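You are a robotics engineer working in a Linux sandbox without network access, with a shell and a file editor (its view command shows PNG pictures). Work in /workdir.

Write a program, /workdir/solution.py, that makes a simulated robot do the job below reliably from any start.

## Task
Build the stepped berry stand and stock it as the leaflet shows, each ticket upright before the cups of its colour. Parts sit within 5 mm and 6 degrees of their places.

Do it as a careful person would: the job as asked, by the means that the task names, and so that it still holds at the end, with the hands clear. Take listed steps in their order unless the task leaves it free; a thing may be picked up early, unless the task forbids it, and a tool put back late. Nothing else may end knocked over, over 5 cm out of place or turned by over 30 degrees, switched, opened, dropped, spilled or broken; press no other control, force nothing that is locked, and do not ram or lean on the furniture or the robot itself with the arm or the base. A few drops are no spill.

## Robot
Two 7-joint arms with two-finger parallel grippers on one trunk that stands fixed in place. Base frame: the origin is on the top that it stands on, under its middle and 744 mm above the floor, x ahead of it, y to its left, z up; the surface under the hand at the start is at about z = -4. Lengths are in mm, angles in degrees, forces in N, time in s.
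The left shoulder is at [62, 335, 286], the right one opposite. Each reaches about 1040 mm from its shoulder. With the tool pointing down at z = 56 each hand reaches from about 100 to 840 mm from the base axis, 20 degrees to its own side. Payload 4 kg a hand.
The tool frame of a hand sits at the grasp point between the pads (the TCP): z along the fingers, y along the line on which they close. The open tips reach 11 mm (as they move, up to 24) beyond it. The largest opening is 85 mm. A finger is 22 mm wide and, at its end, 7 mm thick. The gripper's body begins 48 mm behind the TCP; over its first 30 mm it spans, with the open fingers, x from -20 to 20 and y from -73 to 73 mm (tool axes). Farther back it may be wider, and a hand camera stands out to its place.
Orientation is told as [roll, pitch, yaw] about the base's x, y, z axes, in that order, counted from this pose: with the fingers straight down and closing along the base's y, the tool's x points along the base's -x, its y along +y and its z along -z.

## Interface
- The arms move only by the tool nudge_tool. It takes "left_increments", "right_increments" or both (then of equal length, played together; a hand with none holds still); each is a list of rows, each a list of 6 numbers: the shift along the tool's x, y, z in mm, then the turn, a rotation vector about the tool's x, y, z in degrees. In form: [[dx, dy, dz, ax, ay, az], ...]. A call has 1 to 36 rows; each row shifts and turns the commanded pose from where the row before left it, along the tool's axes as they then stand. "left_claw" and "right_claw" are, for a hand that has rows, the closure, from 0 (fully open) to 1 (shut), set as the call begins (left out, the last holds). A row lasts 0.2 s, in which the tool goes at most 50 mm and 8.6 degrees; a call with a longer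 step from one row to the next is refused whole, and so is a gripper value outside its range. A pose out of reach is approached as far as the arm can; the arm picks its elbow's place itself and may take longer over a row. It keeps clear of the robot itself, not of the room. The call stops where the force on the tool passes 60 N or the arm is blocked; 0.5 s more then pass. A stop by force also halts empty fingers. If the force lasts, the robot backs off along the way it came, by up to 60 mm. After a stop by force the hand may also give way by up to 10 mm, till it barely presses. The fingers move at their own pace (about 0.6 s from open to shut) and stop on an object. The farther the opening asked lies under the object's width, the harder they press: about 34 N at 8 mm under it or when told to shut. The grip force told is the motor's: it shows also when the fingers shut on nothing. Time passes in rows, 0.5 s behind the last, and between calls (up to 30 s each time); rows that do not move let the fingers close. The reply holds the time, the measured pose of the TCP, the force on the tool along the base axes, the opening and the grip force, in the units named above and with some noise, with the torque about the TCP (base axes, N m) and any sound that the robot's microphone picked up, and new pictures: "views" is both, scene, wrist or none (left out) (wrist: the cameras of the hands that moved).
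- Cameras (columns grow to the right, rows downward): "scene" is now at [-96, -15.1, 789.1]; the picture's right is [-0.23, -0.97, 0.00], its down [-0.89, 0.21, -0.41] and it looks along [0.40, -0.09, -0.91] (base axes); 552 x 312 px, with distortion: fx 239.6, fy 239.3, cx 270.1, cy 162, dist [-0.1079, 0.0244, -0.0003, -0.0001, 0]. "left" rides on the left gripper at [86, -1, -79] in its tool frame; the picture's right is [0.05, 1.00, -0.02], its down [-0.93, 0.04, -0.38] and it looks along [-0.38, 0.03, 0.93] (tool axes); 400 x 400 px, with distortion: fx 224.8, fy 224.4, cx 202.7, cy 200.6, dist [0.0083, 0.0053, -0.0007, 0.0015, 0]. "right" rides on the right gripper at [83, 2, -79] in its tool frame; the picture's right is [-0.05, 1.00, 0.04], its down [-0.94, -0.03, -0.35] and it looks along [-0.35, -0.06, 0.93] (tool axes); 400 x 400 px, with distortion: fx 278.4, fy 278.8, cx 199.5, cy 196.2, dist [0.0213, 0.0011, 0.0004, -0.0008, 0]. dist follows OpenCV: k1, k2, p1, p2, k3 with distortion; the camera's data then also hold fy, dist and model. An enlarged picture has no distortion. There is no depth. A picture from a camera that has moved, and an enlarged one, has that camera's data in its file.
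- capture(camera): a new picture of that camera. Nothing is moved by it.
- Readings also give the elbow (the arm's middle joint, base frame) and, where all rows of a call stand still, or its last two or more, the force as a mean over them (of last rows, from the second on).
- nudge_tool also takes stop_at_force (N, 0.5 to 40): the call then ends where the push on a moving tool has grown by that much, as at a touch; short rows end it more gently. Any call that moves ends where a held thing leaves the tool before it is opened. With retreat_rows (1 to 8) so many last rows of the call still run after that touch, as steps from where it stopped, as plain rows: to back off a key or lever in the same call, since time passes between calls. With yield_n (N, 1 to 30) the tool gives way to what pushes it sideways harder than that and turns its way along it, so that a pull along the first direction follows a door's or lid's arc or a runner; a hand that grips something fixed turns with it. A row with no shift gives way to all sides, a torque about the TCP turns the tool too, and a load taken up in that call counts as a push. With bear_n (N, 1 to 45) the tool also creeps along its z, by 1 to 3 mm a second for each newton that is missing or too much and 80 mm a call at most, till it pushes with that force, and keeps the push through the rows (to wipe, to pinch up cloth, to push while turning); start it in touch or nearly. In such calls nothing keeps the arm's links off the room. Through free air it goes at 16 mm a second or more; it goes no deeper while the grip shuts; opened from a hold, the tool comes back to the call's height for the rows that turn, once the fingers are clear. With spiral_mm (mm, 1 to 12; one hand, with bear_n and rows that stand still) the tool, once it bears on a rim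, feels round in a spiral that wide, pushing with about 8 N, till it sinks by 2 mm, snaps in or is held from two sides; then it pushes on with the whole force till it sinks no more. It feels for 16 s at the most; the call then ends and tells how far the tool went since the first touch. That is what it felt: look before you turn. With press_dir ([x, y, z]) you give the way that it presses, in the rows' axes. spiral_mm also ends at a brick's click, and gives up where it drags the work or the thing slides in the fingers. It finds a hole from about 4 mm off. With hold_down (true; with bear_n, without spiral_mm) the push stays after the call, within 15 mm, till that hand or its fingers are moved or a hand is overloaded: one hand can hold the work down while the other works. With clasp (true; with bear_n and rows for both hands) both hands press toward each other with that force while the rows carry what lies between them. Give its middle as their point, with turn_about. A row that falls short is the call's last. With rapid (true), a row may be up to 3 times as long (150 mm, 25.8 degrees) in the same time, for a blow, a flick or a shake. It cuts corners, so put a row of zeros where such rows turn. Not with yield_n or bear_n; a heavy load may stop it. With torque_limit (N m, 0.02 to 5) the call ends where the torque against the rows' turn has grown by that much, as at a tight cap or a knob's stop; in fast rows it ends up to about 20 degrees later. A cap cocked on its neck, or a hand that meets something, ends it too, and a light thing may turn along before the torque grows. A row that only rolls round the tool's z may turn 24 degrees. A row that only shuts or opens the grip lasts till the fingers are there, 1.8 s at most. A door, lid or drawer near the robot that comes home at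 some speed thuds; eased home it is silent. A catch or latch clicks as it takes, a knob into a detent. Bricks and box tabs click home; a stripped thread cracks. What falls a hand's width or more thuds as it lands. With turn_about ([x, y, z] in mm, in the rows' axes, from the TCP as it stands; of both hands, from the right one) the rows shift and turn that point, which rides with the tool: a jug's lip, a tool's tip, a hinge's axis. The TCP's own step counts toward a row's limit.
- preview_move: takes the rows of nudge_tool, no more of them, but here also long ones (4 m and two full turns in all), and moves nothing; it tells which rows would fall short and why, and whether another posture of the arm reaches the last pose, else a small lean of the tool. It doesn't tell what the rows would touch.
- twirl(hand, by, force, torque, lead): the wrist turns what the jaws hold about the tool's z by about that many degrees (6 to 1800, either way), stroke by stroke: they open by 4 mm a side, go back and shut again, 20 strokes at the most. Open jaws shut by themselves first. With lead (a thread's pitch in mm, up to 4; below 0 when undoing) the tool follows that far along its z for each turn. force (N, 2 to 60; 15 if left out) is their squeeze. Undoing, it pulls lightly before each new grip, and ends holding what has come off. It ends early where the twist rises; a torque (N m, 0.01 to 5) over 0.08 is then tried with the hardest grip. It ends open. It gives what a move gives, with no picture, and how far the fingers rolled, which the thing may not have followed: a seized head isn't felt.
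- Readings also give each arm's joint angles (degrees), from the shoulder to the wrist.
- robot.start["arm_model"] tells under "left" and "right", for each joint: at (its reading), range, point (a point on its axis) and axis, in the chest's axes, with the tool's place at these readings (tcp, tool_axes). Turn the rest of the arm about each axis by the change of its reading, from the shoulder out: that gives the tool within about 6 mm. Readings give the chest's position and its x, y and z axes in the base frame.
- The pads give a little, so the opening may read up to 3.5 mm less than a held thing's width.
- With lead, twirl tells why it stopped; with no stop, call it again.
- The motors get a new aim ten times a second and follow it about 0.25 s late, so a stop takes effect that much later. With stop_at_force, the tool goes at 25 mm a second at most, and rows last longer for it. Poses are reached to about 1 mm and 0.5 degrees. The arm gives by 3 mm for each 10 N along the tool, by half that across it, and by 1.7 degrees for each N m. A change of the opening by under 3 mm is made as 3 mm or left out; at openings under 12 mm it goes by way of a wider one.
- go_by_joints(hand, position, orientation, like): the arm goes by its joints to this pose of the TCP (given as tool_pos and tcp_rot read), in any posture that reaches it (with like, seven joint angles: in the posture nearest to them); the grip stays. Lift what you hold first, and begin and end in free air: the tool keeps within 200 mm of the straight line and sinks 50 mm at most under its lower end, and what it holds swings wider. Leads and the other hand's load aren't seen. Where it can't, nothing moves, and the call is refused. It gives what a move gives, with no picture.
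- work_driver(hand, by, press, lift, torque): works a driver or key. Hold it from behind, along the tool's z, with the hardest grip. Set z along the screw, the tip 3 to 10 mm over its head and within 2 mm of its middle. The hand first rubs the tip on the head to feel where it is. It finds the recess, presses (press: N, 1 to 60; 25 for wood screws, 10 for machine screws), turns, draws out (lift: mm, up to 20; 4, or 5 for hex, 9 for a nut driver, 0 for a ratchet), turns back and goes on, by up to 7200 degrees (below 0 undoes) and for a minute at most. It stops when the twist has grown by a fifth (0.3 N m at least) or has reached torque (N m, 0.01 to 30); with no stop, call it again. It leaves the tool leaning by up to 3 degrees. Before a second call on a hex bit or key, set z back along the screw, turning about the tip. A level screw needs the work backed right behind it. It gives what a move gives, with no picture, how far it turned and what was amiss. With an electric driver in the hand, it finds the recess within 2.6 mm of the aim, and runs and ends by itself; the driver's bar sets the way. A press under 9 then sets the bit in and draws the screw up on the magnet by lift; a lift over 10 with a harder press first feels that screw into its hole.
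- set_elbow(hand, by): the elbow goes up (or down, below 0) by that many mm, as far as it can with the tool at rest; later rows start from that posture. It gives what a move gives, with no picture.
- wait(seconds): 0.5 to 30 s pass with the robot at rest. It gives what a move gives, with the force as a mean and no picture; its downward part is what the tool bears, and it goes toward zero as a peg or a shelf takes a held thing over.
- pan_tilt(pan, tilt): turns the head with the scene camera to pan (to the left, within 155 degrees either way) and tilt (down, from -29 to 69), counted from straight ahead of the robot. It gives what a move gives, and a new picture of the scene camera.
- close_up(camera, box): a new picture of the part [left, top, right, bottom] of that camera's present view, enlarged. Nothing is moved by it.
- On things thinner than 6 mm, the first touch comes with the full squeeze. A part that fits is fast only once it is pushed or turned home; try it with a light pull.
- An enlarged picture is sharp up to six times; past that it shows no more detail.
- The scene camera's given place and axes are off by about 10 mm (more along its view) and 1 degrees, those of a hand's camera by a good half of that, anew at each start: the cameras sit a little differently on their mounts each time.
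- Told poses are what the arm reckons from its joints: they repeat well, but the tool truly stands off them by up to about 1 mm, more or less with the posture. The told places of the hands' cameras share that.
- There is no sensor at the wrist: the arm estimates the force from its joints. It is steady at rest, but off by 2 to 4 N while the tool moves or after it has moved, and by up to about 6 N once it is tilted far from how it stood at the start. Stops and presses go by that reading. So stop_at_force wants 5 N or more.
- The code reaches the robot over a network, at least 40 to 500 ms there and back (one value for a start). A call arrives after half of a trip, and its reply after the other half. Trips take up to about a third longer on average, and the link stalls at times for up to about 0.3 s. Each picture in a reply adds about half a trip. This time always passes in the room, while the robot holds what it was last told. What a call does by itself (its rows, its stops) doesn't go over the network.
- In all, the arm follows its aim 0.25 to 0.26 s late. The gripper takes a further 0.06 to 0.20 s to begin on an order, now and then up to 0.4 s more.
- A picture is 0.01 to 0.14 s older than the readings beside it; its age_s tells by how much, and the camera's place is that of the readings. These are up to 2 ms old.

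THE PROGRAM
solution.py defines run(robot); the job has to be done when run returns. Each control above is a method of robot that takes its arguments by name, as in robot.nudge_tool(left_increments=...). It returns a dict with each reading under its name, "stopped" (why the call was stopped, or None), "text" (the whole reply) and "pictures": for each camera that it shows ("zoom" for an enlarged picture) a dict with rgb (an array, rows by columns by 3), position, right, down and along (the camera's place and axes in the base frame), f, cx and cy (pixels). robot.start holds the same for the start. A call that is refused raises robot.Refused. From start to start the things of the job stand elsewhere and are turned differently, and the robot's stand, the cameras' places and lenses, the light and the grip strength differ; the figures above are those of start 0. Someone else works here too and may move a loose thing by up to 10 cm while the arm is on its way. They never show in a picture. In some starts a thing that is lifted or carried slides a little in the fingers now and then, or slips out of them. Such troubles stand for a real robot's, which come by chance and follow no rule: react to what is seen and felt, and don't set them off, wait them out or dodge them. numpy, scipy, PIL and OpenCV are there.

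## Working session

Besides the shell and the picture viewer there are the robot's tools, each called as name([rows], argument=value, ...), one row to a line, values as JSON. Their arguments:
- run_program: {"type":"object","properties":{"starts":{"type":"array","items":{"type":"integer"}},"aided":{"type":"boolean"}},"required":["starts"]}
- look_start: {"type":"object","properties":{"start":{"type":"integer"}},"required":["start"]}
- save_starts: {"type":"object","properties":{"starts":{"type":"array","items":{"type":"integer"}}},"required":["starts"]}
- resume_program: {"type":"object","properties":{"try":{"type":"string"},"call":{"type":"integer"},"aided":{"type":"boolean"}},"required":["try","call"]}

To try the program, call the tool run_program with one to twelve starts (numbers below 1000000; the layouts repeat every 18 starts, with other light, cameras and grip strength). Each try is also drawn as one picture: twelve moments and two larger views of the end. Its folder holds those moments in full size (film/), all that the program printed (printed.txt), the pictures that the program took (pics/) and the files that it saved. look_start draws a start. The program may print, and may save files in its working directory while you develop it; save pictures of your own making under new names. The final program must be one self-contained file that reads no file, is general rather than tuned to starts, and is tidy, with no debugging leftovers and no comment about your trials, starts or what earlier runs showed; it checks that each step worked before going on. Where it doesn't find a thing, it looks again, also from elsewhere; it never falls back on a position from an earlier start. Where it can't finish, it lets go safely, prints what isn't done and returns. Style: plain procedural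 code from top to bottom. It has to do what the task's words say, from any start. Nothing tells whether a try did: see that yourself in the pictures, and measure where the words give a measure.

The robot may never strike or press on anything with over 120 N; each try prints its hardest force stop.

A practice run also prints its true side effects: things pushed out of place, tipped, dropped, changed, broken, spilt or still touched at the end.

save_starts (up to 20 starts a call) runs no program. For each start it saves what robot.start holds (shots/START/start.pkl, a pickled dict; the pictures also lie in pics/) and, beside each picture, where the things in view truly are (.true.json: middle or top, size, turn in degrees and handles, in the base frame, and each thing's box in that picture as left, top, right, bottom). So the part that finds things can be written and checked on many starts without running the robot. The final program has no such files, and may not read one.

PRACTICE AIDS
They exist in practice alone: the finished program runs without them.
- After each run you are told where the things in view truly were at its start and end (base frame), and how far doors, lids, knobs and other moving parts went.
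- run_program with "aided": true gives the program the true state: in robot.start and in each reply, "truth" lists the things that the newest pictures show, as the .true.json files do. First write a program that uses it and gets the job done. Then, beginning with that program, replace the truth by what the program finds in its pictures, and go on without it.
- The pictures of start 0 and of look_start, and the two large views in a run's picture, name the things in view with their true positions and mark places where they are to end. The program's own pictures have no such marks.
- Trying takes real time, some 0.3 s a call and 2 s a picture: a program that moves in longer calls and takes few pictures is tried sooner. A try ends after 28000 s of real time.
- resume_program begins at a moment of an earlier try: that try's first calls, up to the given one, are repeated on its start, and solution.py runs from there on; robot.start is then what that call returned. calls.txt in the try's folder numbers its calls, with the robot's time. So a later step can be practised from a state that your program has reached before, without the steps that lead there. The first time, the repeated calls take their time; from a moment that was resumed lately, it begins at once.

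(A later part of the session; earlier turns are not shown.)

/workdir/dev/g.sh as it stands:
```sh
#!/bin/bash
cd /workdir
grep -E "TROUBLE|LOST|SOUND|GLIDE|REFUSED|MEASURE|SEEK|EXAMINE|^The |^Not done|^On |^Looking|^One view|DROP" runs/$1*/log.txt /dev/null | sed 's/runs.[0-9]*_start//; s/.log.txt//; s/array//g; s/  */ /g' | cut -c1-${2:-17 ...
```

run_program(starts=[72,73,74,75,78,79], aided=true)

```text
start 72: the program ran to its end; ended at 1194 s after 836 calls; force stops 0; side effects: none; picture: runs/035_start72/film.png
truly, at the start (base frame, mm): grooved plinth middle [284.0, -54.0, 13.0], turned 79.0 degrees; stepped side middle [573.0, 243.0, 60.0], turned 91.0 degrees; stepped side middle [623.0, 244.0, 60.0], turned 91.0 degrees; cup tread middle [240.0, 306.0, 2.0], turned -100.0 degrees; cup tread middle [396.0, 281.0, 2.0], turned -94.0 degrees; cup tread middle [483.0, 219.0, 2.0], turned -101.0 degrees; cranberry cup middle [508.0, -92.0, 29.0], turned -59.0 degrees; cranberry cup middle [223.0, -445.0, 29.0], turned -78.0 degrees; cranberry ticket middle [434.0, -314.0, 20.0], turned -96.0 degrees; blueberry cup middle [139.0, -402.0, 29.0], turned -55.0 degrees; blueberry cup middle [-14.0, -230.0, 29.0], turned 25.0 degrees; blueberry cup middle [522.0, -497.0, 29.0], turned 37.0 degrees; blueberry ticket middle [426.0, -389.0, 20.0], turned 84.0 degrees; gooseberry cup middle [355.0, -320.0, 29.0], turned 167.0 degrees; gooseberry cup middle [266.0, -332.0, 29.0], turned 93.0 degrees; gooseberry cup middle [531.0, 30.0, 29.0], turned 74.0 degrees
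truly, at the end (base frame, mm): grooved plinth middle [284.0, -54.0, 13.0], turned 79.0 degrees; stepped side middle [296.0, 73.0, 60.0], turned 169.0 degrees; stepped side middle [250.0, -175.0, 60.0], turned 169.0 degrees; cup tread middle [273.0, -51.0, 77.0], turned -100.0 degrees; cup tread middle [207.0, -38.0, 109.0], turned -101.0 degrees; cup tread middle [338.0, -64.0, 44.0], turned -101.0 degrees; cranberry cup middle [192.0, -113.0, 140.0], turned 135.0 degrees; cranberry cup middle [325.0, -137.0, 75.0], turned -50.0 degrees; cranberry cup middle [258.0, -125.0, 108.0], turned 2.0 degrees; cranberry ticket middle [379.0, -149.0, 38.0], turned -100.0 degrees; blueberry cup middle [208.0, -38.0, 140.0], turned 24.0 degrees; blueberry cup middle [273.0, -52.0, 108.0], turned -76.0 degrees; blueberry cup middle [339.0, -63.0, 75.0], turned 76.0 degrees; blueberry ticket middle [393.0, -74.0, 38.0], turned -101.0 degrees; gooseberry cup middle [288.0, 24.0, 108.0], turned -173.0 degrees; gooseberry cup middle [220.0, 37.0, 140.0], turned 54.0 degrees

start 73: the program ran to its end; ended at 1671 s after 1231 calls; force stops 0; side effects: none; picture: runs/035_start73/film.png
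truly, at the start (base frame, mm): grooved plinth middle [323.0, -140.0, 7.0], turned 13.0 degrees; stepped side middle [459.0, 112.0, 51.0], turned 94.0 degrees; stepped side middle [506.0, 116.0, 51.0], turned 94.0 degrees; cup tread middle [131.0, 145.0, -3.0], turned -84.0 degrees; cup tread middle [270.0, 125.0, -3.0], turned -66.0 degrees; cup tread middle [366.0, 202.0, -3.0], turned -78.0 degrees; cranberry cup middle [541.0, -188.0, 22.0], turned 81.0 degrees; cranberry cup middle [433.0, -444.0, 22.0], turned 171.0 degrees; cranberry cup middle [228.0, -596.0, 22.0], turned -173.0 degrees; cranberry ticket middle [536.0, -380.0, 14.0], turned -85.0 degrees; blueberry cup middle [272.0, -333.0, 22.0], turned 169.0 degrees; blueberry cup middle [320.0, -533.0, 22.0], turned -99.0 degrees; blueberry cup middle [625.0, -427.0, 22.0], turned 10.0 degrees; blueberry ticket middle [530.0, -310.0, 14.0], turned 95.0 degrees; gooseberry cup middle [442.0, -379.0, 22.0], turned -29.0 degrees; gooseberry cup middle [282.0, -401.0, 22.0], turned 88.0 degrees
truly, at the end (base frame, mm): grooved plinth middle [323.0, -140.0, 7.0], turned 13.0 degrees; stepped side middle [207.0, -156.0, 51.0], turned 103.0 degrees; stepped side middle [435.0, -104.0, 51.0], turned 103.0 degrees; cup tread middle [307.0, -70.0, 96.0], turned -167.0 degrees; cup tread middle [321.0, -130.0, 66.0], turned -167.0 degrees; cup tread middle [335.0, -191.0, 36.0], turned 13.0 degrees; cranberry cup middle [268.0, -205.0, 68.0], turned 49.0 degrees; cranberry cup middle [101.0, 30.0, 12.0], turned 13.0 degrees; cranberry cup middle [252.0, -146.0, 95.0], turned -60.0 degrees; cranberry ticket middle [536.0, -380.0, 14.0], turned -85.0 degrees; blueberry cup middle [272.0, -333.0, 22.0], turned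 169.0 degrees; blueberry cup middle [320.0, -533.0, 22.0], turned -99.0 degrees; blueberry cup middle [625.0, -427.0, 22.0], turned 10.0 degrees; blueberry ticket middle [530.0, -310.0, 14.0], turned 95.0 degrees; gooseberry cup middle [442.0, -379.0, 22.0], turned -29.0 degrees; gooseberry cup middle [282.0, -401.0, 22.0], turned 88.0 degrees

start 74: the program ran to its end; ended at 1465 s after 1037 calls; force stops 0; side effects: none; picture: runs/035_start74/film.png
truly, at the start (base frame, mm): grooved plinth middle [351.0, -73.0, 7.0], turned -94.0 degrees; stepped side middle [538.0, 266.0, 54.0], turned 76.0 degrees; stepped side middle [587.0, 254.0, 54.0], turned 76.0 degrees; cup tread middle [192.0, 274.0, -3.0], turned -89.0 degrees; cup tread middle [292.0, 244.0, -3.0], turned -88.0 degrees; cup tread middle [423.0, 271.0, -3.0], turned -94.0 degrees; cranberry cup middle [343.0, -589.0, 23.0], turned 58.0 degrees; cranberry cup middle [517.0, -126.0, 23.0], turned 57.0 degrees; cranberry cup middle [566.0, -366.0, 23.0], turned 5.0 degrees; cranberry ticket middle [453.0, -357.0, 14.0], turned -98.0 degrees; blueberry cup middle [266.0, -439.0, 23.0], turned -133.0 degrees; blueberry cup middle [531.0, -480.0, 23.0], turned -178.0 degrees; blueberry ticket middle [442.0, -431.0, 14.0], turned 82.0 degrees; gooseberry cup middle [265.0, -323.0, 23.0], turned 143.0 degrees; gooseberry cup middle [357.0, -315.0, 23.0], turned 99.0 degrees; gooseberry cup middle [115.0, -242.0, 23.0], turned -97.0 degrees
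truly, at the end (base frame, mm): grooved plinth middle [351.0, -73.0, 7.0], turned -94.0 degrees; stepped side middle [372.0, 51.0, 54.0], turned -4.0 degrees; stepped side middle [352.0, -198.0, 54.0], turned -4.0 degrees; cup tread middle [429.0, -78.0, 102.0], turned 85.0 degrees; cup tread middle [362.0, -73.0, 70.0], turned -95.0 degrees; cup tread middle [296.0, -69.0, 38.0], turned -95.0 degrees; cranberry cup middle [435.0, -5.0, 133.0], turned 57.0 degrees; cranberry cup middle [367.0, 1.0, 101.0], turned 53.0 degrees; cranberry cup middle [303.0, 6.0, 69.0], turned 19.0 degrees; cranberry ticket middle [247.0, 11.0, 32.0], turned 85.0 degrees; blueberry cup middle [428.0, -79.0, 133.0], turned -88.0 degrees; blueberry cup middle [363.0, -73.0, 101.0], turned -137.0 degrees; blueberry cup middle [296.0, -68.0, 69.0], turned -132.0 degrees; blueberry ticket middle [242.0, -64.0, 33.0], turned 86.0 degrees; gooseberry cup middle [291.0, -142.0, 69.0], turned 58.0 degrees; gooseberry cup middle [356.0, -147.0, 101.0], turned -166.0 degrees

start 75: the program ran to its end; ended at 1667 s after 1252 calls; force stops 0; side effects: none; picture: runs/035_start75/film.png
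truly, at the start (base frame, mm): grooved plinth middle [305.0, -252.0, 14.0], turned 178.0 degrees; stepped side middle [532.0, 79.0, 63.0], turned 77.0 degrees; stepped side middle [585.0, 67.0, 63.0], turned 77.0 degrees; cup tread middle [174.0, 109.0, 2.0], turned 84.0 degrees; cup tread middle [314.0, 65.0, 2.0], turned -95.0 degrees; cup tread middle [421.0, 105.0, 2.0], turned -92.0 degrees; cranberry cup middle [-36.0, -458.0, 31.0], turned 92.0 degrees; cranberry cup middle [88.0, -450.0, 31.0], turned -148.0 degrees; cranberry cup middle [312.0, -590.0, 31.0], turned -139.0 degrees; cranberry ticket middle [399.0, -539.0, 21.0], turned -98.0 degrees; blueberry cup middle [372.0, -736.0, 31.0], turned 28.0 degrees; blueberry cup middle [84.0, -595.0, 31.0], turned -106.0 degrees; blueberry cup middle [531.0, -567.0, 31.0], turned -6.0 degrees; blueberry ticket middle [410.0, -461.0, 21.0], turned 82.0 degrees; gooseberry cup middle [219.0, -526.0, 31.0], turned 14.0 degrees; gooseberry cup middle [341.0, -461.0, 31.0], turned 49.0 degrees
truly, at the end (base frame, mm): grooved plinth middle [303.0, -259.0, 14.0], turned 180.0 degrees; stepped side middle [359.0, 329.0, 59.0], turned 180.0 degrees; stepped side middle [436.0, -271.0, 63.0], turned -91.0 degrees; cup tread middle [174.0, 109.0, 2.0], turned 84.0 degrees; cup tread middle [314.0, 65.0, 2.0], turned -95.0 degrees; cup tread middle [421.0, 105.0, 2.0], turned -92.0 degrees; cranberry cup middle [-36.0, -458.0, 31.0], turned 92.0 degrees; cranberry cup middle [312.0, -590.0, 31.0], turned -139.0 degrees; cranberry ticket middle [399.0, -539.0, 21.0], turned -98.0 degrees; blueberry cup middle [372.0, -736.0, 31.0], turned 28.0 degrees; blueberry cup middle [531.0, -567.0, 31.0], turned -6.0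 degrees; blueberry ticket middle [410.0, -461.0, 21.0], turned 82.0 degrees; gooseberry cup middle [219.0, -526.0, 31.0], turned 14.0 degrees; gooseberry cup middle [341.0, -461.0, 31.0], turned 49.0 degrees; gooseberry cup middle [238.0, -452.0, 31.0], turned -3.0 degrees; gooseberry ticket middle [388.0, -618.0, 21.0], turned 82.0 degrees

start 78: the program ran to its end; ended at 1656 s after 1136 calls; force stops 0; side effects: none; picture: runs/035_start78/film.png
truly, at the start (base frame, mm): grooved plinth middle [263.0, 53.0, 14.0], turned -94.0 degrees; stepped side middle [441.0, 205.0, 59.0], turned 88.0 degrees; stepped side middle [490.0, 204.0, 59.0], turned 88.0 degrees; cup tread middle [171.0, 457.0, 3.0], turned 90.0 degrees; cup tread middle [294.0, 359.0, 3.0], turned -89.0 degrees; cup tread middle [391.0, 361.0, 3.0], turned -99.0 degrees; cranberry cup middle [194.0, -277.0, 29.0], turned -80.0 degrees; cranberry cup middle [338.0, -446.0, 29.0], turned 23.0 degrees; cranberry cup middle [559.0, -266.0, 29.0], turned 162.0 degrees; cranberry ticket middle [406.0, -256.0, 20.0], turned -93.0 degrees; blueberry cup middle [226.0, -165.0, 29.0], turned -106.0 degrees; blueberry cup middle [-10.0, -194.0, 29.0], turned 32.0 degrees; blueberry cup middle [430.0, -64.0, 29.0], turned -80.0 degrees; blueberry ticket middle [410.0, -184.0, 21.0], turned -93.0 degrees; gooseberry cup middle [342.0, -383.0, 29.0], turned 162.0 degrees; gooseberry cup middle [101.0, -166.0, 29.0], turned 80.0 degrees
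truly, at the end (base frame, mm): grooved plinth middle [263.0, 53.0, 14.0], turned -94.0 degrees; stepped side middle [282.0, 173.0, 59.0], turned -4.0 degrees; stepped side middle [266.0, -69.0, 59.0], turned -4.0 degrees; cup tread middle [339.0, 48.0, 106.0], turned -94.0 degrees; cup tread middle [275.0, 52.0, 75.0], turned -94.0 degrees; cup tread middle [210.0, 56.0, 44.0], turned 86.0 degrees; cranberry cup middle [281.0, 125.0, 105.0], turned -74.0 degrees; cranberry cup middle [344.0, 120.0, 136.0], turned 150.0 degrees; cranberry cup middle [214.0, 129.0, 73.0], turned -112.0 degrees; cranberry ticket middle [162.0, 133.0, 38.0], turned 86.0 degrees; blueberry cup middle [275.0, 52.0, 105.0], turned -9.0 degrees; blueberry cup middle [338.0, 49.0, 136.0], turned -62.0 degrees; blueberry cup middle [210.0, 55.0, 73.0], turned -74.0 degrees; blueberry ticket middle [157.0, 60.0, 38.0], turned 86.0 degrees; gooseberry cup middle [336.0, -26.0, 136.0], turned -156.0 degrees; gooseberry cup middle [205.0, -16.0, 73.0], turned -32.0 degrees

start 79: the program ran to its end; ended at 5711 s after 3503 calls; force stops 0; side effects: bs cranberry1 broken; bs cranberry2 broken; picture: runs/035_start79/film.png
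truly, at the start (base frame, mm): grooved plinth middle [368.0, -36.0, 8.0], turned -97.0 degrees; stepped side middle [561.0, 278.0, 58.0], turned 63.0 degrees; stepped side middle [608.0, 254.0, 58.0], turned 63.0 degrees; cup tread middle [201.0, 293.0, -3.0], turned 81.0 degrees; cup tread middle [319.0, 358.0, -3.0], turned -102.0 degrees; cup tread middle [445.0, 294.0, -3.0], turned -105.0 degrees; cranberry cup middle [177.0, -87.0, 26.0], turned 75.0 degrees; cranberry cup middle [353.0, -294.0, 26.0], turned -91.0 degrees; cranberry cup middle [265.0, -329.0, 26.0], turned 169.0 degrees; cranberry ticket middle [439.0, -354.0, 16.0], turned -99.0 degrees; blueberry cup middle [531.0, -307.0, 26.0], turned 112.0 degrees; blueberry cup middle [609.0, -430.0, 26.0], turned 5.0 degrees; blueberry cup middle [174.0, -217.0, 26.0], turned 99.0 degrees; blueberry ticket middle [427.0, -433.0, 16.0], turned 81.0 degrees; gooseberry cup middle [147.0, 110.0, 26.0], turned -50.0 degrees; gooseberry cup middle [154.0, -368.0, 26.0], turned 163.0 degrees
truly, at the end (base frame, mm): grooved plinth middle [368.0, -37.0, 8.0], turned -97.0 degrees; stepped side middle [363.0, -170.0, 58.0], turned -7.0 degrees; stepped side middle [396.0, 94.0, 58.0], turned -7.0 degrees; cup tread middle [450.0, -46.0, 110.0], turned 83.0 degrees; cup tread middle [380.0, -38.0, 76.0], turned -97.0 degrees; cup tread middle [309.0, -29.0, 41.0], turned 83.0 degrees; cranberry cup middle [317.0, 50.0, 74.0], turned 101.0 degrees; cranberry cup middle [357.0, -302.0, 26.0], turned -91.0 degrees; cranberry cup middle [375.0, 33.0, 100.0], turned -63.0 degrees; cranberry ticket middle [439.0, -354.0, 16.0], turned -99.0 degrees; blueberry cup middle [531.0, -307.0, 26.0], turned 112.0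 degrees; blueberry cup middle [609.0, -430.0, 26.0], turned 5.0 degrees; blueberry cup middle [174.0, -217.0, 26.0], turned 99.0 degrees; blueberry ticket middle [427.0, -433.0, 16.0], turned 81.0 degrees; gooseberry cup middle [147.0, 110.0, 26.0], turned -50.0 degrees; gooseberry cup middle [154.0, -368.0, 26.0], turned 163.0 degrees
```

```bash
cd /workdir; dev/g.sh 035; grep -c "^  in " runs/035*/log.txt; grep -c "SLID" runs/035*/log.txt
```

```text
72: green cup 0.0TROUBLE: the green cup is not where it was.
72: SEEK green cup scene (([ 192.54, -299.95, 30.38]), 0) 0.8
72: EXAMINE green cup (([ 193.96, -300.56, 30.14]), 0) 0.9
72:The stand is built and stocked.
73:TROUBLE: the red cup is not in its seat.
73: SEEK red cup scene (([234.67, -85.85, 141.45]), 16) 0.94
73: EXAMINE red cup (([240.99, -86.95, 128.9 ]), 17) 0.75
73:TROUBLE: the fingers did not get hold of the red cup.
73: [804] SOUND ['heard: thud']
73:TROUBLE: the red cup is not in its seat.
73: SEEK red cup scene False 0.0
73: SEEK red cup right (([107.81, 59.55, 11.5 ]), 82) 0.88
73: EXAMINE red cup (([107.97, 60.39, 11.71]), 82) 0.86
73:TROUBLE: the fingers did not get hold of the red cup.
73: match 0.17LOST [('cranberry cup', [268.0, -205.0, 68.0], 18), ('cranberry cup', [101.0, 30.0, 12.0], 83)]
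73:TROUBLE: the red cup slipped out.
73: SEEK red cup scene (([101.17, 28.84, 11.49]), 82) 0.91
73: EXAMINE red cup (([101.14, 29.68, 11.72]), 82) 0.86
73:TROUBLE: no red cup can be taken to its seat.
73:TROUBLE: no red cup can be taken to its seat.
73:TROUBLE: no red cup can be taken to its seat.
73:TROUBLE: no red cup can be taken to its seat.
73:TROUBLE: no red cup can be taken to its seat.
73:Not done: red cup, blue cup, blue cup, blue cup, green cup, green cup, green cup, red ticket, blue ticket, green ticket
74:The red cup has left its seat.
74: SEEK red cup scene (([432.37, -2.63, 143.69]), 17) 0.87
74: EXAMINE red cup (([435.49, -1.9 , 137.77]), 17) 0.85
74:The stand is built and stocked.
75: MEASURE [ 0.25 -0.24 -1.87 -0.03 -2.69 0.04] 0.59 [ 1.22 -0.1 -1.78 -0.18 -2.8 0.2 ]
75: MEASURE [ 0.42 -0.31 -0.84 0.05 -3.01 0.01] 0.61 [ 1.28 -0.03 -0.71 0.05 -3.07 -0.09]
75: MEASURE [-0.99 -0.06 0.16 -0.1 0.1 0.07] 0.69 [-0.52 0.07 0.16 -0.07 0.14 -0.06]
75: MEASURE [-0.68 -0.34 -0.2 0.08 0.09 0.02] 0.59 [ 0.01 -0.26 -0.16 0.07 0.03 -0.03]
75:TROUBLE: the side did not go into its seat.
75: MEASURE [ 1.46 -0.21 -0.46 -0.12 -5.02 0.03] 0.73 [ 2.12 0.16 -0.14 -0.01 -5.18 -0.07]
75:TROUBLE: the side cannot be set down as it is held.
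75: MEASURE [ 1.31 -0.14 -1.68 0.05 -4.75 0.07] 0.62 [ 1.48 0.05 -2.07 -0.23 -4.79 0.13]
75: MEASURE [-0.73 -0.06 0.09 -0.09 0.12 0.03] 0.68 [ 0.06 -0.12 0.07 -0.17 0.12 -0.05]
75: MEASURE [ 0.27 -0.33 -0.71 0.02 -1.97 -0. ] 0.6 [ 0.97 0.11 -0.5 0.02 -2. -0.02]
75: MEASURE [ 0.83 -0.22 -0.49 -0.07 -4.65 -0.01] 0.77 [ 1.58 0.26 -0.26 0.07 -4.61 -0.13]
75:TROUBLE: the side cannot be set down as it is held.
75: MEASURE [ 0.63 -0.24 -2.22 -0.05 -2.98 0.05] 0.59 [ 1.36 -0.06 -2.08 -0.3 -3.06 0.09]
75: MEASURE [-0.82 -0.22 -0.06 -0.02 -0.02 0.06] 0.59 [-0.1 -0.06 0.02 -0.09 -0.02 -0.09]
75: MEASURE [-0.97 -0.21 -0.12 -0.01 -0.05 0.05] 0.59 [ 0.05 -0.06 -0.03 -0.05 -0.08 -0.03]
75:TROUBLE: the side did not go into its seat.
75: MEASURE [-0.03 -0.23 -2.16 -0.01 -2.11 0.08] 0.58 [ 0.76 0.02 -2.04 -0.2 -2.13 -0.01]
75: MEASURE [ 0.99 -0.25 -0.65 -0.05 -4.73 0.04] 0.63 [ 1.56 0.03 -0.47 -0.09 -4.83 -0.04]
75: MEASURE [-0.34 -0.28 -0.61 0.01 -1.01 0.02] 0.63 [ 0.39 0. -0.48 -0.02 -1.04 0.01]
75:TROUBLE: the side cannot be set down as it is held.
75: MEASURE [-0.77 -0.27 -0.2 0.01 0.02 0.01] 0.62 [ 0.02 -0.01 -0.04 0. -0.01 -0.01]
75: MEASURE [ 0.13 -0.15 -1.75 0.01 -2.42 0.08] 0.63 [ 0.88 -0.01 -1.91 -0.34 -2.54 0.2 ]
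75: MEASURE [ 0.08 -0.3 -0.74 0.03 -3.09 0.03] 0.57 [ 0.8 0.07 -0.58 0.05 -3.09 -0.09]
75: MEASURE [-0.78 -0.12 0.08 -0.11 0.04 0.06] 0.69 [-0.27 -0.18 -0.02 -0.07 0.1 -0.08]
75: MEASURE [ 0.97 -0.24 -1.17 -0.06 -4.99 -0.01] 0.74 [ 1.69 0.08 -0.96 -0.1 -5.01 -0.05]
75:TROUBLE: the side cannot be set down as it is held.
75: MEASURE [ 1.14 -0.23 -2.23 -0.05 -4.28 0.04] 0.59 [ 1.79 -0.35 -2.17 -0.32 -4.43 0.17]
75: MEASURE [-0.74 0.03 0.06 -0.09 0.02 0.04] 0.67 [-0.14 0.16 0.09 -0.14 0.06 -0.08]
75: MEASURE [-0.65 -0.21 0.14 -0.03 -0.02 0.07] 0.59 [-0.11 0.09 0.28 -0.07 -0.04 -0.08]
75:TROUBLE: the side did not go into its seat.
75: MEASURE [-0.67 -0.13 -1.33 -0.12 -0.08 0.11] 0.65 [-0.21 -0.06 -1.2 -0.34 -0.17 0.05]
75: MEASURE [-0.67 -0.12 -0.75 -0.08 0.11 0.09] 0.61 [ 0.18 -0.15 -0.67 -0.16 -0.1 -0.02]
75: MEASURE [-0.51 -0.12 -0.81 -0.09 -0.65 0.1 ] 0.65 [ 0.19 0.17 -0.56 -0.11 -0.78 -0.05]
75:TROUBLE: the side did not go into its seat.
75: MEASURE [ 0.65 -0.03 -1.09 0.04 -0.02 -0.06] 0.72 [ 0.77 -1.04 -1.03 -0.01 -0.08 -0.35]
75: MEASURE [-1.73 0.04 -0.65 -0.03 0.38 0.1 ] 0.58 [-1.11 0.03 -0.54 -0.21 0.29 0.13]
75: MEASURE [-0.58 0.02 0.16 -0.03 0.1 0.13] 0.6 [-0.17 -0.06 0.22 -0.19 0.01 0.11]
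75: MEASURE [-0.53 0.01 0.23 -0.02 0.09 0.13] 0.61 [ 0.65 -0.26 0.2 -0.19 0.01 0.11]
75: MEASURE [-0.88 -0.02 0.26 -0.03 -0.01 0.08] 0.55 [-0.45 -0.16 0.32 -0.12 -0.17 0.11]
75:TROUBLE: the side did not go into its seat.
75: MEASURE [ 0.69 -0.22 -1.95 -0.01 -3.13 0.08] 0.63 [ 1.22 -0.42 -2.08 -0.28 -3.32 0.19]
75:TROUBLE: the side cannot be set down as it is held.
75: MEASURE [ 0.34 0.13 0.98 0.08 0.04 -0.01] 0.75 [ 0.31 0.26 0.66 0.13 0.29 -0.14]
75:Not done: side, tread, tread, tread, red cup, red cup, red cup, blue cup, blue cup, blue cup, green cup, green cup, green cup, red ticket, blue ticket, green ticket
78: [886] SOUND ['heard: thud']
78:TROUBLE: stopped (left hand): the held thing left the tool; the commanded pose is now the measured one.
78:LOST []
78:On raising the left hand: the green ticket slipped out.
78: SEEK green ticket scene False 0.0
78: SEEK green ticket right (([ -40.17, -204.53, 12.32]), 87) 0.93
78: EXAMINE green ticket (([ -57.43, -197.33, -1.55]), 90) 1.0
78:TROUBLE: no clear way for the right arm.
78:TROUBLE: no clear way for the right arm.
78:TROUBLE: no clear way for the right arm.
78:TROUBLE: no clear way for the right arm.
78:TROUBLE: no clear way for the right arm.
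78:TROUBLE: no clear way for the right arm.
78:TROUBLE: no clear way for the left arm.
78:TROUBLE: no clear way for the left arm.
78:TROUBLE: the green ticket did not go into its seat.
78:On freeing the right hand: the green ticket cannot be set down as it is held.
78:Not done: green ticket
79:TROUBLE: the fingers did not get hold of the red cup.
79:TROUBLE: the fingers did not get hold of the red cup.
79:TROUBLE: the fingers did not get hold of the red cup.
79: red cup 0.0TROUBLE: the red cup is not where it was.
79: SEEK red cup scene (([ 219.6 , -393.72, 42.04]), 2) 0.95
79: EXAMINE red cup (([ 226.35, -401.48, 26.96]), 0) 0.76
79:TROUBLE: the fingers did not get hold of the red cup.
79:TROUBLE: the red cup is not in its seat.
79: SEEK red cup scene (([397.5 , 36.28, 62.68]), 73) 1.0
79: EXAMINE red cup (([372.6 , 33.62, 98.56]), 72) 0.68
79:TROUBLE: the fingers did not get hold of the red cup.
79:TROUBLE: the fingers did not get hold of the red cup.
79:TROUBLE: the fingers did not get hold of the red cup.
79:TROUBLE: the fingers did not get hold of the red cup.
79:TROUBLE: the fingers did not get hold of the red cup.
79:TROUBLE: the fingers did not get hold of the red cup.
79:Not done: red cup, red cup, blue cup, blue cup, blue cup, green cup, green cup, green cup, red ticket, blue ticket, green ticket
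runs/035_start72/log.txt:17
runs/035_start73/log.txt:12
runs/035_start74/log.txt:20
runs/035_start75/log.txt:80
runs/035_start78/log.txt:29
runs/035_start79/log.txt:8
runs/035_start72/log.txt:0
runs/035_start73/log.txt:0
runs/035_start74/log.txt:1
runs/035_start75/log.txt:64
runs/035_start78/log.txt:25
runs/035_start79/log.txt:1
```

```bash
cd /workdir; grep strength runs/035*/log.txt | tr '\n' ' '; echo; awk '/^red cup/{f=1} f' runs/035_start73/log.txt | cut -c1-150 | head -75
```

```text
runs/035_start72/log.txt:strength 22.1 runs/035_start72/log.txt:strength 21.3 runs/035_start73/log.txt:strength 22.1 runs/035_start73/log.txt:strength 18.9 runs/035_start74/log.txt:strength 53.6 runs/035_start74/log.txt:strength 59.9 runs/035_start75/log.txt:strength 45.4 runs/035_start75/log.txt:strength 41.9 runs/035_start78/log.txt:strength 44.2 runs/035_start78/log.txt:strength 44.3 runs/035_start79/log.txt:strength 73.2 runs/035_start79/log.txt:strength 72.9 
red cup left cost 1.1 lean 12 [ 541.34 -187.85   -9.35]
  loose [ 0.01 -0.68  0.08 -0.  ] 0.87
  loose [ 0.01 -0.1   0.09 -0.  ] 0.78
  loose [-0.13 -0.01  0.06  0.  ] 0.74
  pinch -1.4 -1.4
  match 0.88  held [-1.17 -0.    5.37  0.   -0.5  -0.  ] 43.6 0.3
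  pinch -2.0 -1.8
  match 0.8  held [-0.99  0.    4.44 -0.    3.5   0.  ] 43.2 0.5
  pinch -2.3 -1.8
  match 0.95  held [ 0.  0.  0. -0. -0.  0.] 42.8 1.3
  match 0.56  held [-0.67  0.02  2.98  0.    3.   -0.02] 42.8 1.1
  match 0.48  held [ 0.42 -0.03 -1.45 -0.01 -0.5   0.03] 42.8 1.3
  watch [-0.49  0.05  0.06] 0.8 792
  stand [-1.29  0.05 -0.04  0.09] 0.81
  match 0.52  held [-0.28 -0.02  1.48 -0.    0.5   0.01] 42.8 0.9
  stand [ 0.27 -0.38 -0.16 -0.09] 0.83
  match 0.38  held [  1.79   0.11 -14.48   0.01  -7.    -0.06] 42.8 1.6
  in [-3.92  5.   13.99  5.32  4.42 -0.43]
  match 0.38  held [ 0.14 -0.08  3.94 -0.    2.    0.03] 42.8 0.9
  stand [ 1.03 -0.09 -0.16 -0.1 ] 0.8
  match 0.25  held [ 0.  0. -0. -0.  0.  0.] 42.8 0.7
  in [-0.21 -0.42 -2.1   0.11  0.2   0.12]
  stand [ 0.31  0.06 -0.07 -0.02] 0.78
  seat red cup [-0.62  0.24  0.52  0.07  0.24 -0.  ] 0.41 89
== call 363 clock 503.3 cpu 45
red cup right cost 1.9 lean 12 [ 227.84 -595.56   -9.35]
  loose [ 0.31 -0.18  0.03 -0.  ] 0.82
  loose [ 0.53 -0.01  0.02  0.  ] 0.84
  loose [-0.29  0.13  0.01 -0.  ] 0.76
  pinch -1.3 -1.0
  match 0.96  held [-0.49 -0.    0.1   0.    0.    0.  ] 44.0 1.1
  match 0.95  held [ 0.49  0.   -0.1   0.    0.   -0.  ] 44.0 1.1
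  match 0.7  held [ 0.18 -0.    0.98  0.    1.5   0.  ] 44.0 1.3
  watch [-0.86  0.17  0.16] 0.77 496
  stand [-0.11 -0.49 -0.4   0.33] 0.79
  match 0.64  held [ 0.17 -0.    0.47 -0.   -1.   -0.  ] 44.0 0.4
  stand [-0.14  0.6  -0.17 -0.04] 0.85
  match 0.57  held [-0.15  0.   -0.99  0.   -2.    0.  ] 44.0 1.6
  in [-0.84  0.54  0.18  0.99  1.52  0.09]
  stand [-0.12 -0.58 -0.43 -0.  ] 0.84
  seat red cup [ 1.8  -0.2   1.06  0.39  0.49 -0.01] 0.88 85
== call 419 clock 571.3 cpu 48
red cup right cost 0.6 lean 12 [ 432.04 -442.78   -9.34]
  loose [ 0.89 -1.03  0.04  0.  ] 0.88
  loose [-0.16 -0.29  0.05 -0.  ] 0.94
  loose [ 0.16 -0.19  0.1  -0.  ] 0.96
  pinch -1.7 -1.8
  match 0.9  held [ 1.05 -0.03  4.89 -0.   -0.   -0.  ] 43.2 1.2
  pinch -2.2 -1.8
  match 0.71  held [ 0.7  -0.02  2.92 -0.01 -5.   -0.03] 43.2 1.6
  pinch -2.4 -1.8
  match 0.83  held [ 0.41 -0.01  1.95  0.    1.    0.  ] 42.8 1.5
  pinch -2.5 -2.2
  match 0.91  held [-0.01  0.   -0.01  0.    0.5   0.  ] 42.8 1.5
  match 0.86  held [-0.08  0.   -0.47 -0.   -2.   -0.01] 42.8 1.3
  match 0.65  held [ 0.1  -0.    0.49 -0.    0.   -0.01] 42.8 0.6
  watch [-0.35  0.6  -0.13] 0.79 457
  stand [ 0.03  0.27 -0.2   0.02] 0.87
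  match 0.61  held [-0.01  0.   -0.01  0.    1.    0.01] 42.8 1.9
  stand [-0.45  0.11 -0.21 -0.05] 0.86
  match 0.45  held [-0.8   0.05 -3.48  0.02  5.5   0.07] 42.8 1.3
  in [ 1.69 -3.3   2.62 -4.54 -2.52  0.05]
  match 0.42  held [-0.31 -0.02  1.7  -0.03 -9.   -0.12] 42.8 1.1
  stand [ 0.01 -0.11 -0.19  0.08] 0.79
  match 0.41  held [ 0.26  0.   -0.61  0.01  2.    0.03] 42.8 1.1
  in [ 0.49 -0.89 -0.48 -1.55 -0.89 -0.04]
  stand [ 0.13  0.01 -0.19  0.  ] 0.8
  seat red cup [0.38 0.1  0.32 0.04 0.07 0.03] 0.26 91
TROUBLE: the red cup is not in its seat.
== call 600 clock 770.9 cpu 51
  SEEK red cup scene (array([234.67, -85.85, 141.45]), 16) 0.94
  EXAMINE red cup (array([240.99, -86.95, 128.9 ]), 17) 0.75
red cup left cost 0.6 lean 17 [231.61 -88.63  98.59]
  loose [ 0.4   0.47  0.17 -0.24] 0.59
  loose [ 0.6  -0.04  0.2   0.01] 0.69
```

```bash
cd /workdir; awk '/^red cup/{f=1} f' runs/035_start79/log.txt | grep -v "loose\|stand\|watch" | cut -c1-150 | head -60
```

```text
red cup left cost 0.5 lean 0 [ 352.15 -293.26   -9.31]
  pinch -2.4 -2.3
  match 0.93  held [-0.03  0.01  5.5  -0.    0.    0.  ] 48.9 0.5
   [406] nudge_tool stopped: stopped in row 3 (left hand): the held thing left the tool; the commanded pose is now the 
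  pinch -5.9 -6.1
TROUBLE: the fingers did not get hold of the red cup.
== call 558 clock 999.8 cpu 52
red cup left cost 0.1 lean 0 [ 264.9  -328.73   -9.31]
  pinch -1.7 -2.1
  match 0.97  held [-0.01 -0.    5.    0.   -0.    0.  ] 49.1 0.4
  pinch -2.4 -2.3
  match 0.93  held [ 0.49  0.01  4.5  -0.   -0.   -0.  ] 48.3 0.1
  pinch -3.0 -3.1
  match 0.89  held [-0.01  0.01  4.   -0.    0.   -0.  ] 48.1 0.1
   [791] nudge_tool stopped: stopped in row 3 (left hand): the held thing left the tool; the commanded pose is now the 
  pinch -6.5 -6.4
TROUBLE: the fingers did not get hold of the red cup.
== call 942 clock 1588.0 cpu 55
red cup left cost 0.1 lean 0 [177.26 -87.09  -9.28]
  pinch -1.2 -0.7
  match 0.95  held [-0.03  0.    5.5   0.    0.   -0.  ] 50.5 0.3
  pinch -2.6 -2.3
  match 0.95  held [-0.03  0.01  5.    0.    0.    0.  ] 48.9 0.9
  pinch -2.9 -4.5
  match 0.96  held [ 0.  -0.  -0.5 -0.   0.   0. ] 46.7 2.4
  match 0.89  held [-0.    0.   -0.01 -0.   -0.5   0.  ] 46.7 1.9
  match 0.72  held [ 0.  0.  0.  0.  0. -0.] 46.7 2.5
  match 0.72  held [ 0.  0. -0. -0. -0.  0.] 46.7 1.7
  match 0.74  held [-0.01 -0.01  1.   -0.   -0.    0.  ] 46.7 2.5
  in [ 1.15 -0.38 -0.79 -0.25 -0.37  0.23]
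  seat red cup [ 0.06  0.19  1.99  0.69  0.15 -0.  ] 0.73 96
== call 1129 clock 1874.1 cpu 57
red cup right cost 1.2 lean 12 [ 354.14 -293.48   -9.17]
  pinch -2.9 -2.9
  match 0.88  held [ 1.27 -0.01  5.86  0.    0.   -0.  ] 48.3 0.4
   [1330] nudge_tool stopped: stopped in row 3 (right hand): the held thing left the tool; the commanded pose is now the
  pinch -6.4 -6.9
TROUBLE: the fingers did not get hold of the red cup.
== call 1471 clock 2396.8 cpu 60
red cup left cost 1.8 lean 12 [ 264.9  -329.18   -9.13]
  red cup 0.0TROUBLE: the red cup is not where it was.
== call 1482 clock 2420.7 cpu 61
  SEEK red cup scene (array([ 219.6 , -393.72,   42.04]), 2) 0.95
  EXAMINE red cup (array([ 226.35, -401.48,   26.96]), 0) 0.76
red cup right cost 5.1 lean 24 [ 226.36 -401.47   -9.2 ]
  pinch -4.4 -4.5
  match 0.77  held [2.27 0.04 5.01 0.   0.   0.  ] 46.7 0.3
  pinch -5.2 -5.3
  match 0.8  held [ 2.27  0.04  5.01  0.   -0.5   0.  ] 45.9 0.2
   [1837] nudge_tool stopped: stopped in row 3 (right hand): the held thing left the tool; the commanded pose is now the
  pinch -8.6 -8.8
TROUBLE: the fingers did not get hold of the red cup.
== call 1959 clock 3155.3 cpu 66
  seat red cup [-1.28  1.13 -0.53  0.08  0.89 -0.06] 0.7 305
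red cup left cost 5.3 lean 24 [ 225.52 -401.39   -9.19]
  pinch -3.7 -4.0
  match 0.93  held [-1.96 -0.04  5.69  0.   -0.   -0.  ] 47.2 0.3
  pinch -4.3 -3.7
  match 0.91  held [-2.82 -0.04  6.41 -0.    0.5   0.  ] 47.5 0.3
  pinch -5.2 -5.3
```

```bash
cd /workdir; ls dev; ls runs | tr '\n' ' '; for r in runs/01[0-8]*; do echo $r $(cat $r/log.txt $r/printed.txt 2>/dev/null | wc -l); done | tr '\n' ';'; grep -n -B2 -A28 "def grip_cup" src_bak1/*.py | cut -d- -f3- | head -70
```

```text
build.sh
c1.py
e1.py
e2.py
e3.py
e4.py
e5.py
e6.py
e7.py
e8.py
e9.py
ed.py
g.sh
geo.py
geo2.py
h1.py
h2.py
h3.py
kin0.py
lg.sh
lint.py
mont.py
off.py
ortho.py
p1.py
q1.py
q2.py
q3.py
q4.py
quiet.py
rect0.py
s1.py
s2.py
s3.py
s4.py
s5.py
s6.py
t0.py
t1.py
t2.py
t3.py
t4.py
t5.py
v0.py
v1.py
v2.py
v3.py
v4.py
v5.py
v6.py
v7.py
x1.py
x2.py
x_base.py
x_cup.py
x_rel.py
x_res.py
x_truth.py
002_start0 004_start0 005_start0 005_start14 005_start9 006_start7 006_start8 007_start0 007_start1 007_start2 007_start3 007_start4 007_start5 007_start6 007_start7 007_start8 008_start18 008_start19 008_start20 008_start21 008_start22 008_start23 008_start24 008_start25 008_start26 009_start2 010_start2 011_start0 011_start1 011_start3 011_start4 011_start5 011_start6 012_start1 012_start4 012_start6 013_start0 013_start1 013_start3 013_start5 013_start6 014_start1 014_start3 014_start5 015_start1 016_start1 016_start3 016_start6 017_start1 017_start3 017_start4 018_start3 018_start6 019_start0 019_start1 019_start3 019_start4 019_start5 019_start6 020_start1 020_start10 020_start11 020_start12 020_start3 020_start7 020_start8 020_start9 021_start10 021_start13 021_start14 021_start15 021_start16 021_start17 021_start2 021_start4 021_start5 021_start7 021_start8 021_start9 022_start11 022_start12 022_start13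 022_start14 022_start6 022_start8 023_start13 023_start14 023_start15 023_start4 023_start5 023_start8 024_start15 025_start15 026_start15 027_start15 028_start15 029_start15 030_start15 031_start15 032_start15 033_start15 034_start15 035_start72 035_start73 035_start74 035_start75 035_start78 035_start79 runs/010_start2 215;runs/011_start0 22;runs/011_start1 122;runs/011_start3 24;runs/011_start4 24;runs/011_start5 26;runs/011_start6 108;runs/012_start1 31;runs/012_start4 34;runs/012_start6 33;runs/013_start0 10;runs/013_start1 19;runs/013_start3 20;runs/013_start5 19;runs/013_start6 20;runs/014_start1 15;runs/014_start3 11;runs/014_start5 14;runs/015_start1 14;runs/016_start1 12;runs/016_start3 11;runs/016_start6 16;runs/017_start1 13;runs/017_start3 17;runs/017_start4 9;runs/018_start3 26;runs/018_start6 59;
```

```bash
cd /workdir; for r in runs/023* runs/035*; do echo -n "$r S$(grep strength $r/log.txt | head -1 | cut -d' ' -f2): "; awk '/ cup (left|right) cost/{printf " |"} /^  pinch/{printf " %s/%s",$2,$3; p=1; next} p&&/match/{printf "(%s)",$NF; p=0}' $r/log.txt | cut -c1-620; echo; done
```

```text
runs/023_start13 S31.9:  | -1.6/-1.7(0.2) | -2.0/-2.1(0.8) | -1.8/-1.7(1.1) | -1.3/-1.7(0.2) | -1.9/-2.1(0.8) | -1.7/-1.7(0.2) | -1.4/-1.4(0.2) | -1.9/-1.7(0.8) | -1.6/-1.7(0.1)

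runs/023_start14 S27.2:  | -1.4/-1.2(0.7) | -2.2/-1.8(0.9) | -1.9/-1.5(0.9) | -1.6/-1.5(0.4) | -1.2/-1.2(1.2) | -2.2/-1.8(1.1) | -2.2/-1.8(1.2) | -1.2/-1.2(0.3) | -1.2/-1.2(1.0)

runs/023_start15 S47.6:  | -1.2/-1.0(0.6) | -1.8/-1.7(0.4) | -1.2/-1.0(0.4) | -1.3/-1.0(0.2) | -1.2/-1.0(0.6) | -1.6/-1.3(1.2) | -1.4/-1.3(0.4) | -1.2/-1.0(0.2) | -1.2/-1.0(0.6)

runs/023_start4 S30.6:  | -1.2/-1.1(0.9) | -1.9/-1.8(0.7) | -1.2/-1.1(0.5) | -1.4/-1.1(1.0) | -1.2/-1.1(0.8) | -1.9/-1.8(0.7) | -1.4/-1.1(0.9) | -1.2/-1.1(1.2) | -1.2/-1.1(0.3)

runs/023_start5 S28.4:  | -1.6/-1.3(1.4) | -1.2/-1.0(1.1) | -1.9/-1.7(1.7) | -1.9/-1.7(1.1) | -1.8/-1.3(1.8) | -2.0/-1.7(1.3) | -1.2/-1.0(0.6) -1.7/-1.3(1.5) | -1.3/-1.0(1.7) | -1.2/-1.0(1.1)

runs/023_start8 S46.4:  | -1.6/-1.7(1.1) | -1.2/-0.9(0.7) | -1.4/-1.2(0.4) | -2.4/-2.5(0.9) | -1.6/-1.2(1.1) | -2.3/-2.0(1.3) | -1.4/-1.7(0.9) | -1.7/-1.2(0.0) | -1.4/-1.2(1.0)

runs/035_start72 S22.1:  | -1.7/-1.0(1.6) | -1.8/-1.3(0.8) | -1.2/-1.0(0.6) | -1.7/-1.0(1.4) | -1.3/-1.0(0.8) | -1.2/-0.4(1.6) | -1.2/-1.0(0.1) | -1.2/-0.4(0.2) | | -1.2/-0.4(0.8)

runs/035_start73 S22.1:  | -1.4/-1.4(0.3) -2.0/-1.8(0.5) -2.3/-1.8(1.3) | -1.3/-1.0(1.1) | -1.7/-1.8(1.2) -2.2/-1.8(1.6) -2.4/-1.8(1.5) -2.5/-2.2(1.5) | -1.3/-1.0(0.8) -1.3/-0.2(0.2) -1.3/-1.0(1.6) -1.3/-0.6(0.5) | -1.2/-1.0(0.9) -1.2/-0.6(0.4) -1.2/-1.8(1.8) | -1.3/-1.0(1.0) -1.6/-1.4(0.8) -1.8/-1.4(1.2) -2.0/-1.4(1.1) | -1.3/-1.4(0.6) -1.7/-1.4(0.7) -1.9/-1.4(1.0) -2.0/-1.4(1.2)

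runs/035_start74 S53.6:  | -1.3/-1.3(0.6) | -1.3/-1.0(0.8) | -1.4/-1.3(0.4) | -1.9/-1.9(1.3) | -2.5/-2.2(1.2) | -1.3/-1.0(1.1) | -1.3/-1.0(0.8) | -1.2/-1.0(1.2) | -1.2/-1.3(0.8) | -2.2/-1.9(0.7)

runs/035_start75 S45.4: 
runs/035_start78 S44.2:  | -1.3/-1.5(1.1) | -1.7/-1.5(1.1) | -2.5/-2.7(0.9) | -1.3/-1.5(1.0) | -1.2/-1.0(0.4) | -1.7/-1.5(1.2) | -1.7/-1.5(1.0) | -1.2/-1.5(0.1) | -1.2/-1.5(0.0)

runs/035_start79 S73.2:  | -2.4/-2.3(0.5) -5.9/-6.1 | -1.7/-2.1(0.4) -2.4/-2.3(0.1) -3.0/-3.1(0.1) -6.5/-6.4 | -1.2/-0.7(0.3) -2.6/-2.3(0.9) -2.9/-4.5(2.4) | -2.9/-2.9(0.4) -6.4/-6.9 | | -4.4/-4.5(0.3) -5.2/-5.3(0.2) -8.6/-8.8 | -3.7/-4.0(0.3) -4.3/-3.7(0.3) -5.2/-5.3(0.6) -5.5/-6.9(4.2) | -4.7/-4.8 | -4.7/-4.8 | -4.7/-5.3 | -4.7/-5.3 | -4.7/-4.8 | -4.7/-4.8
```

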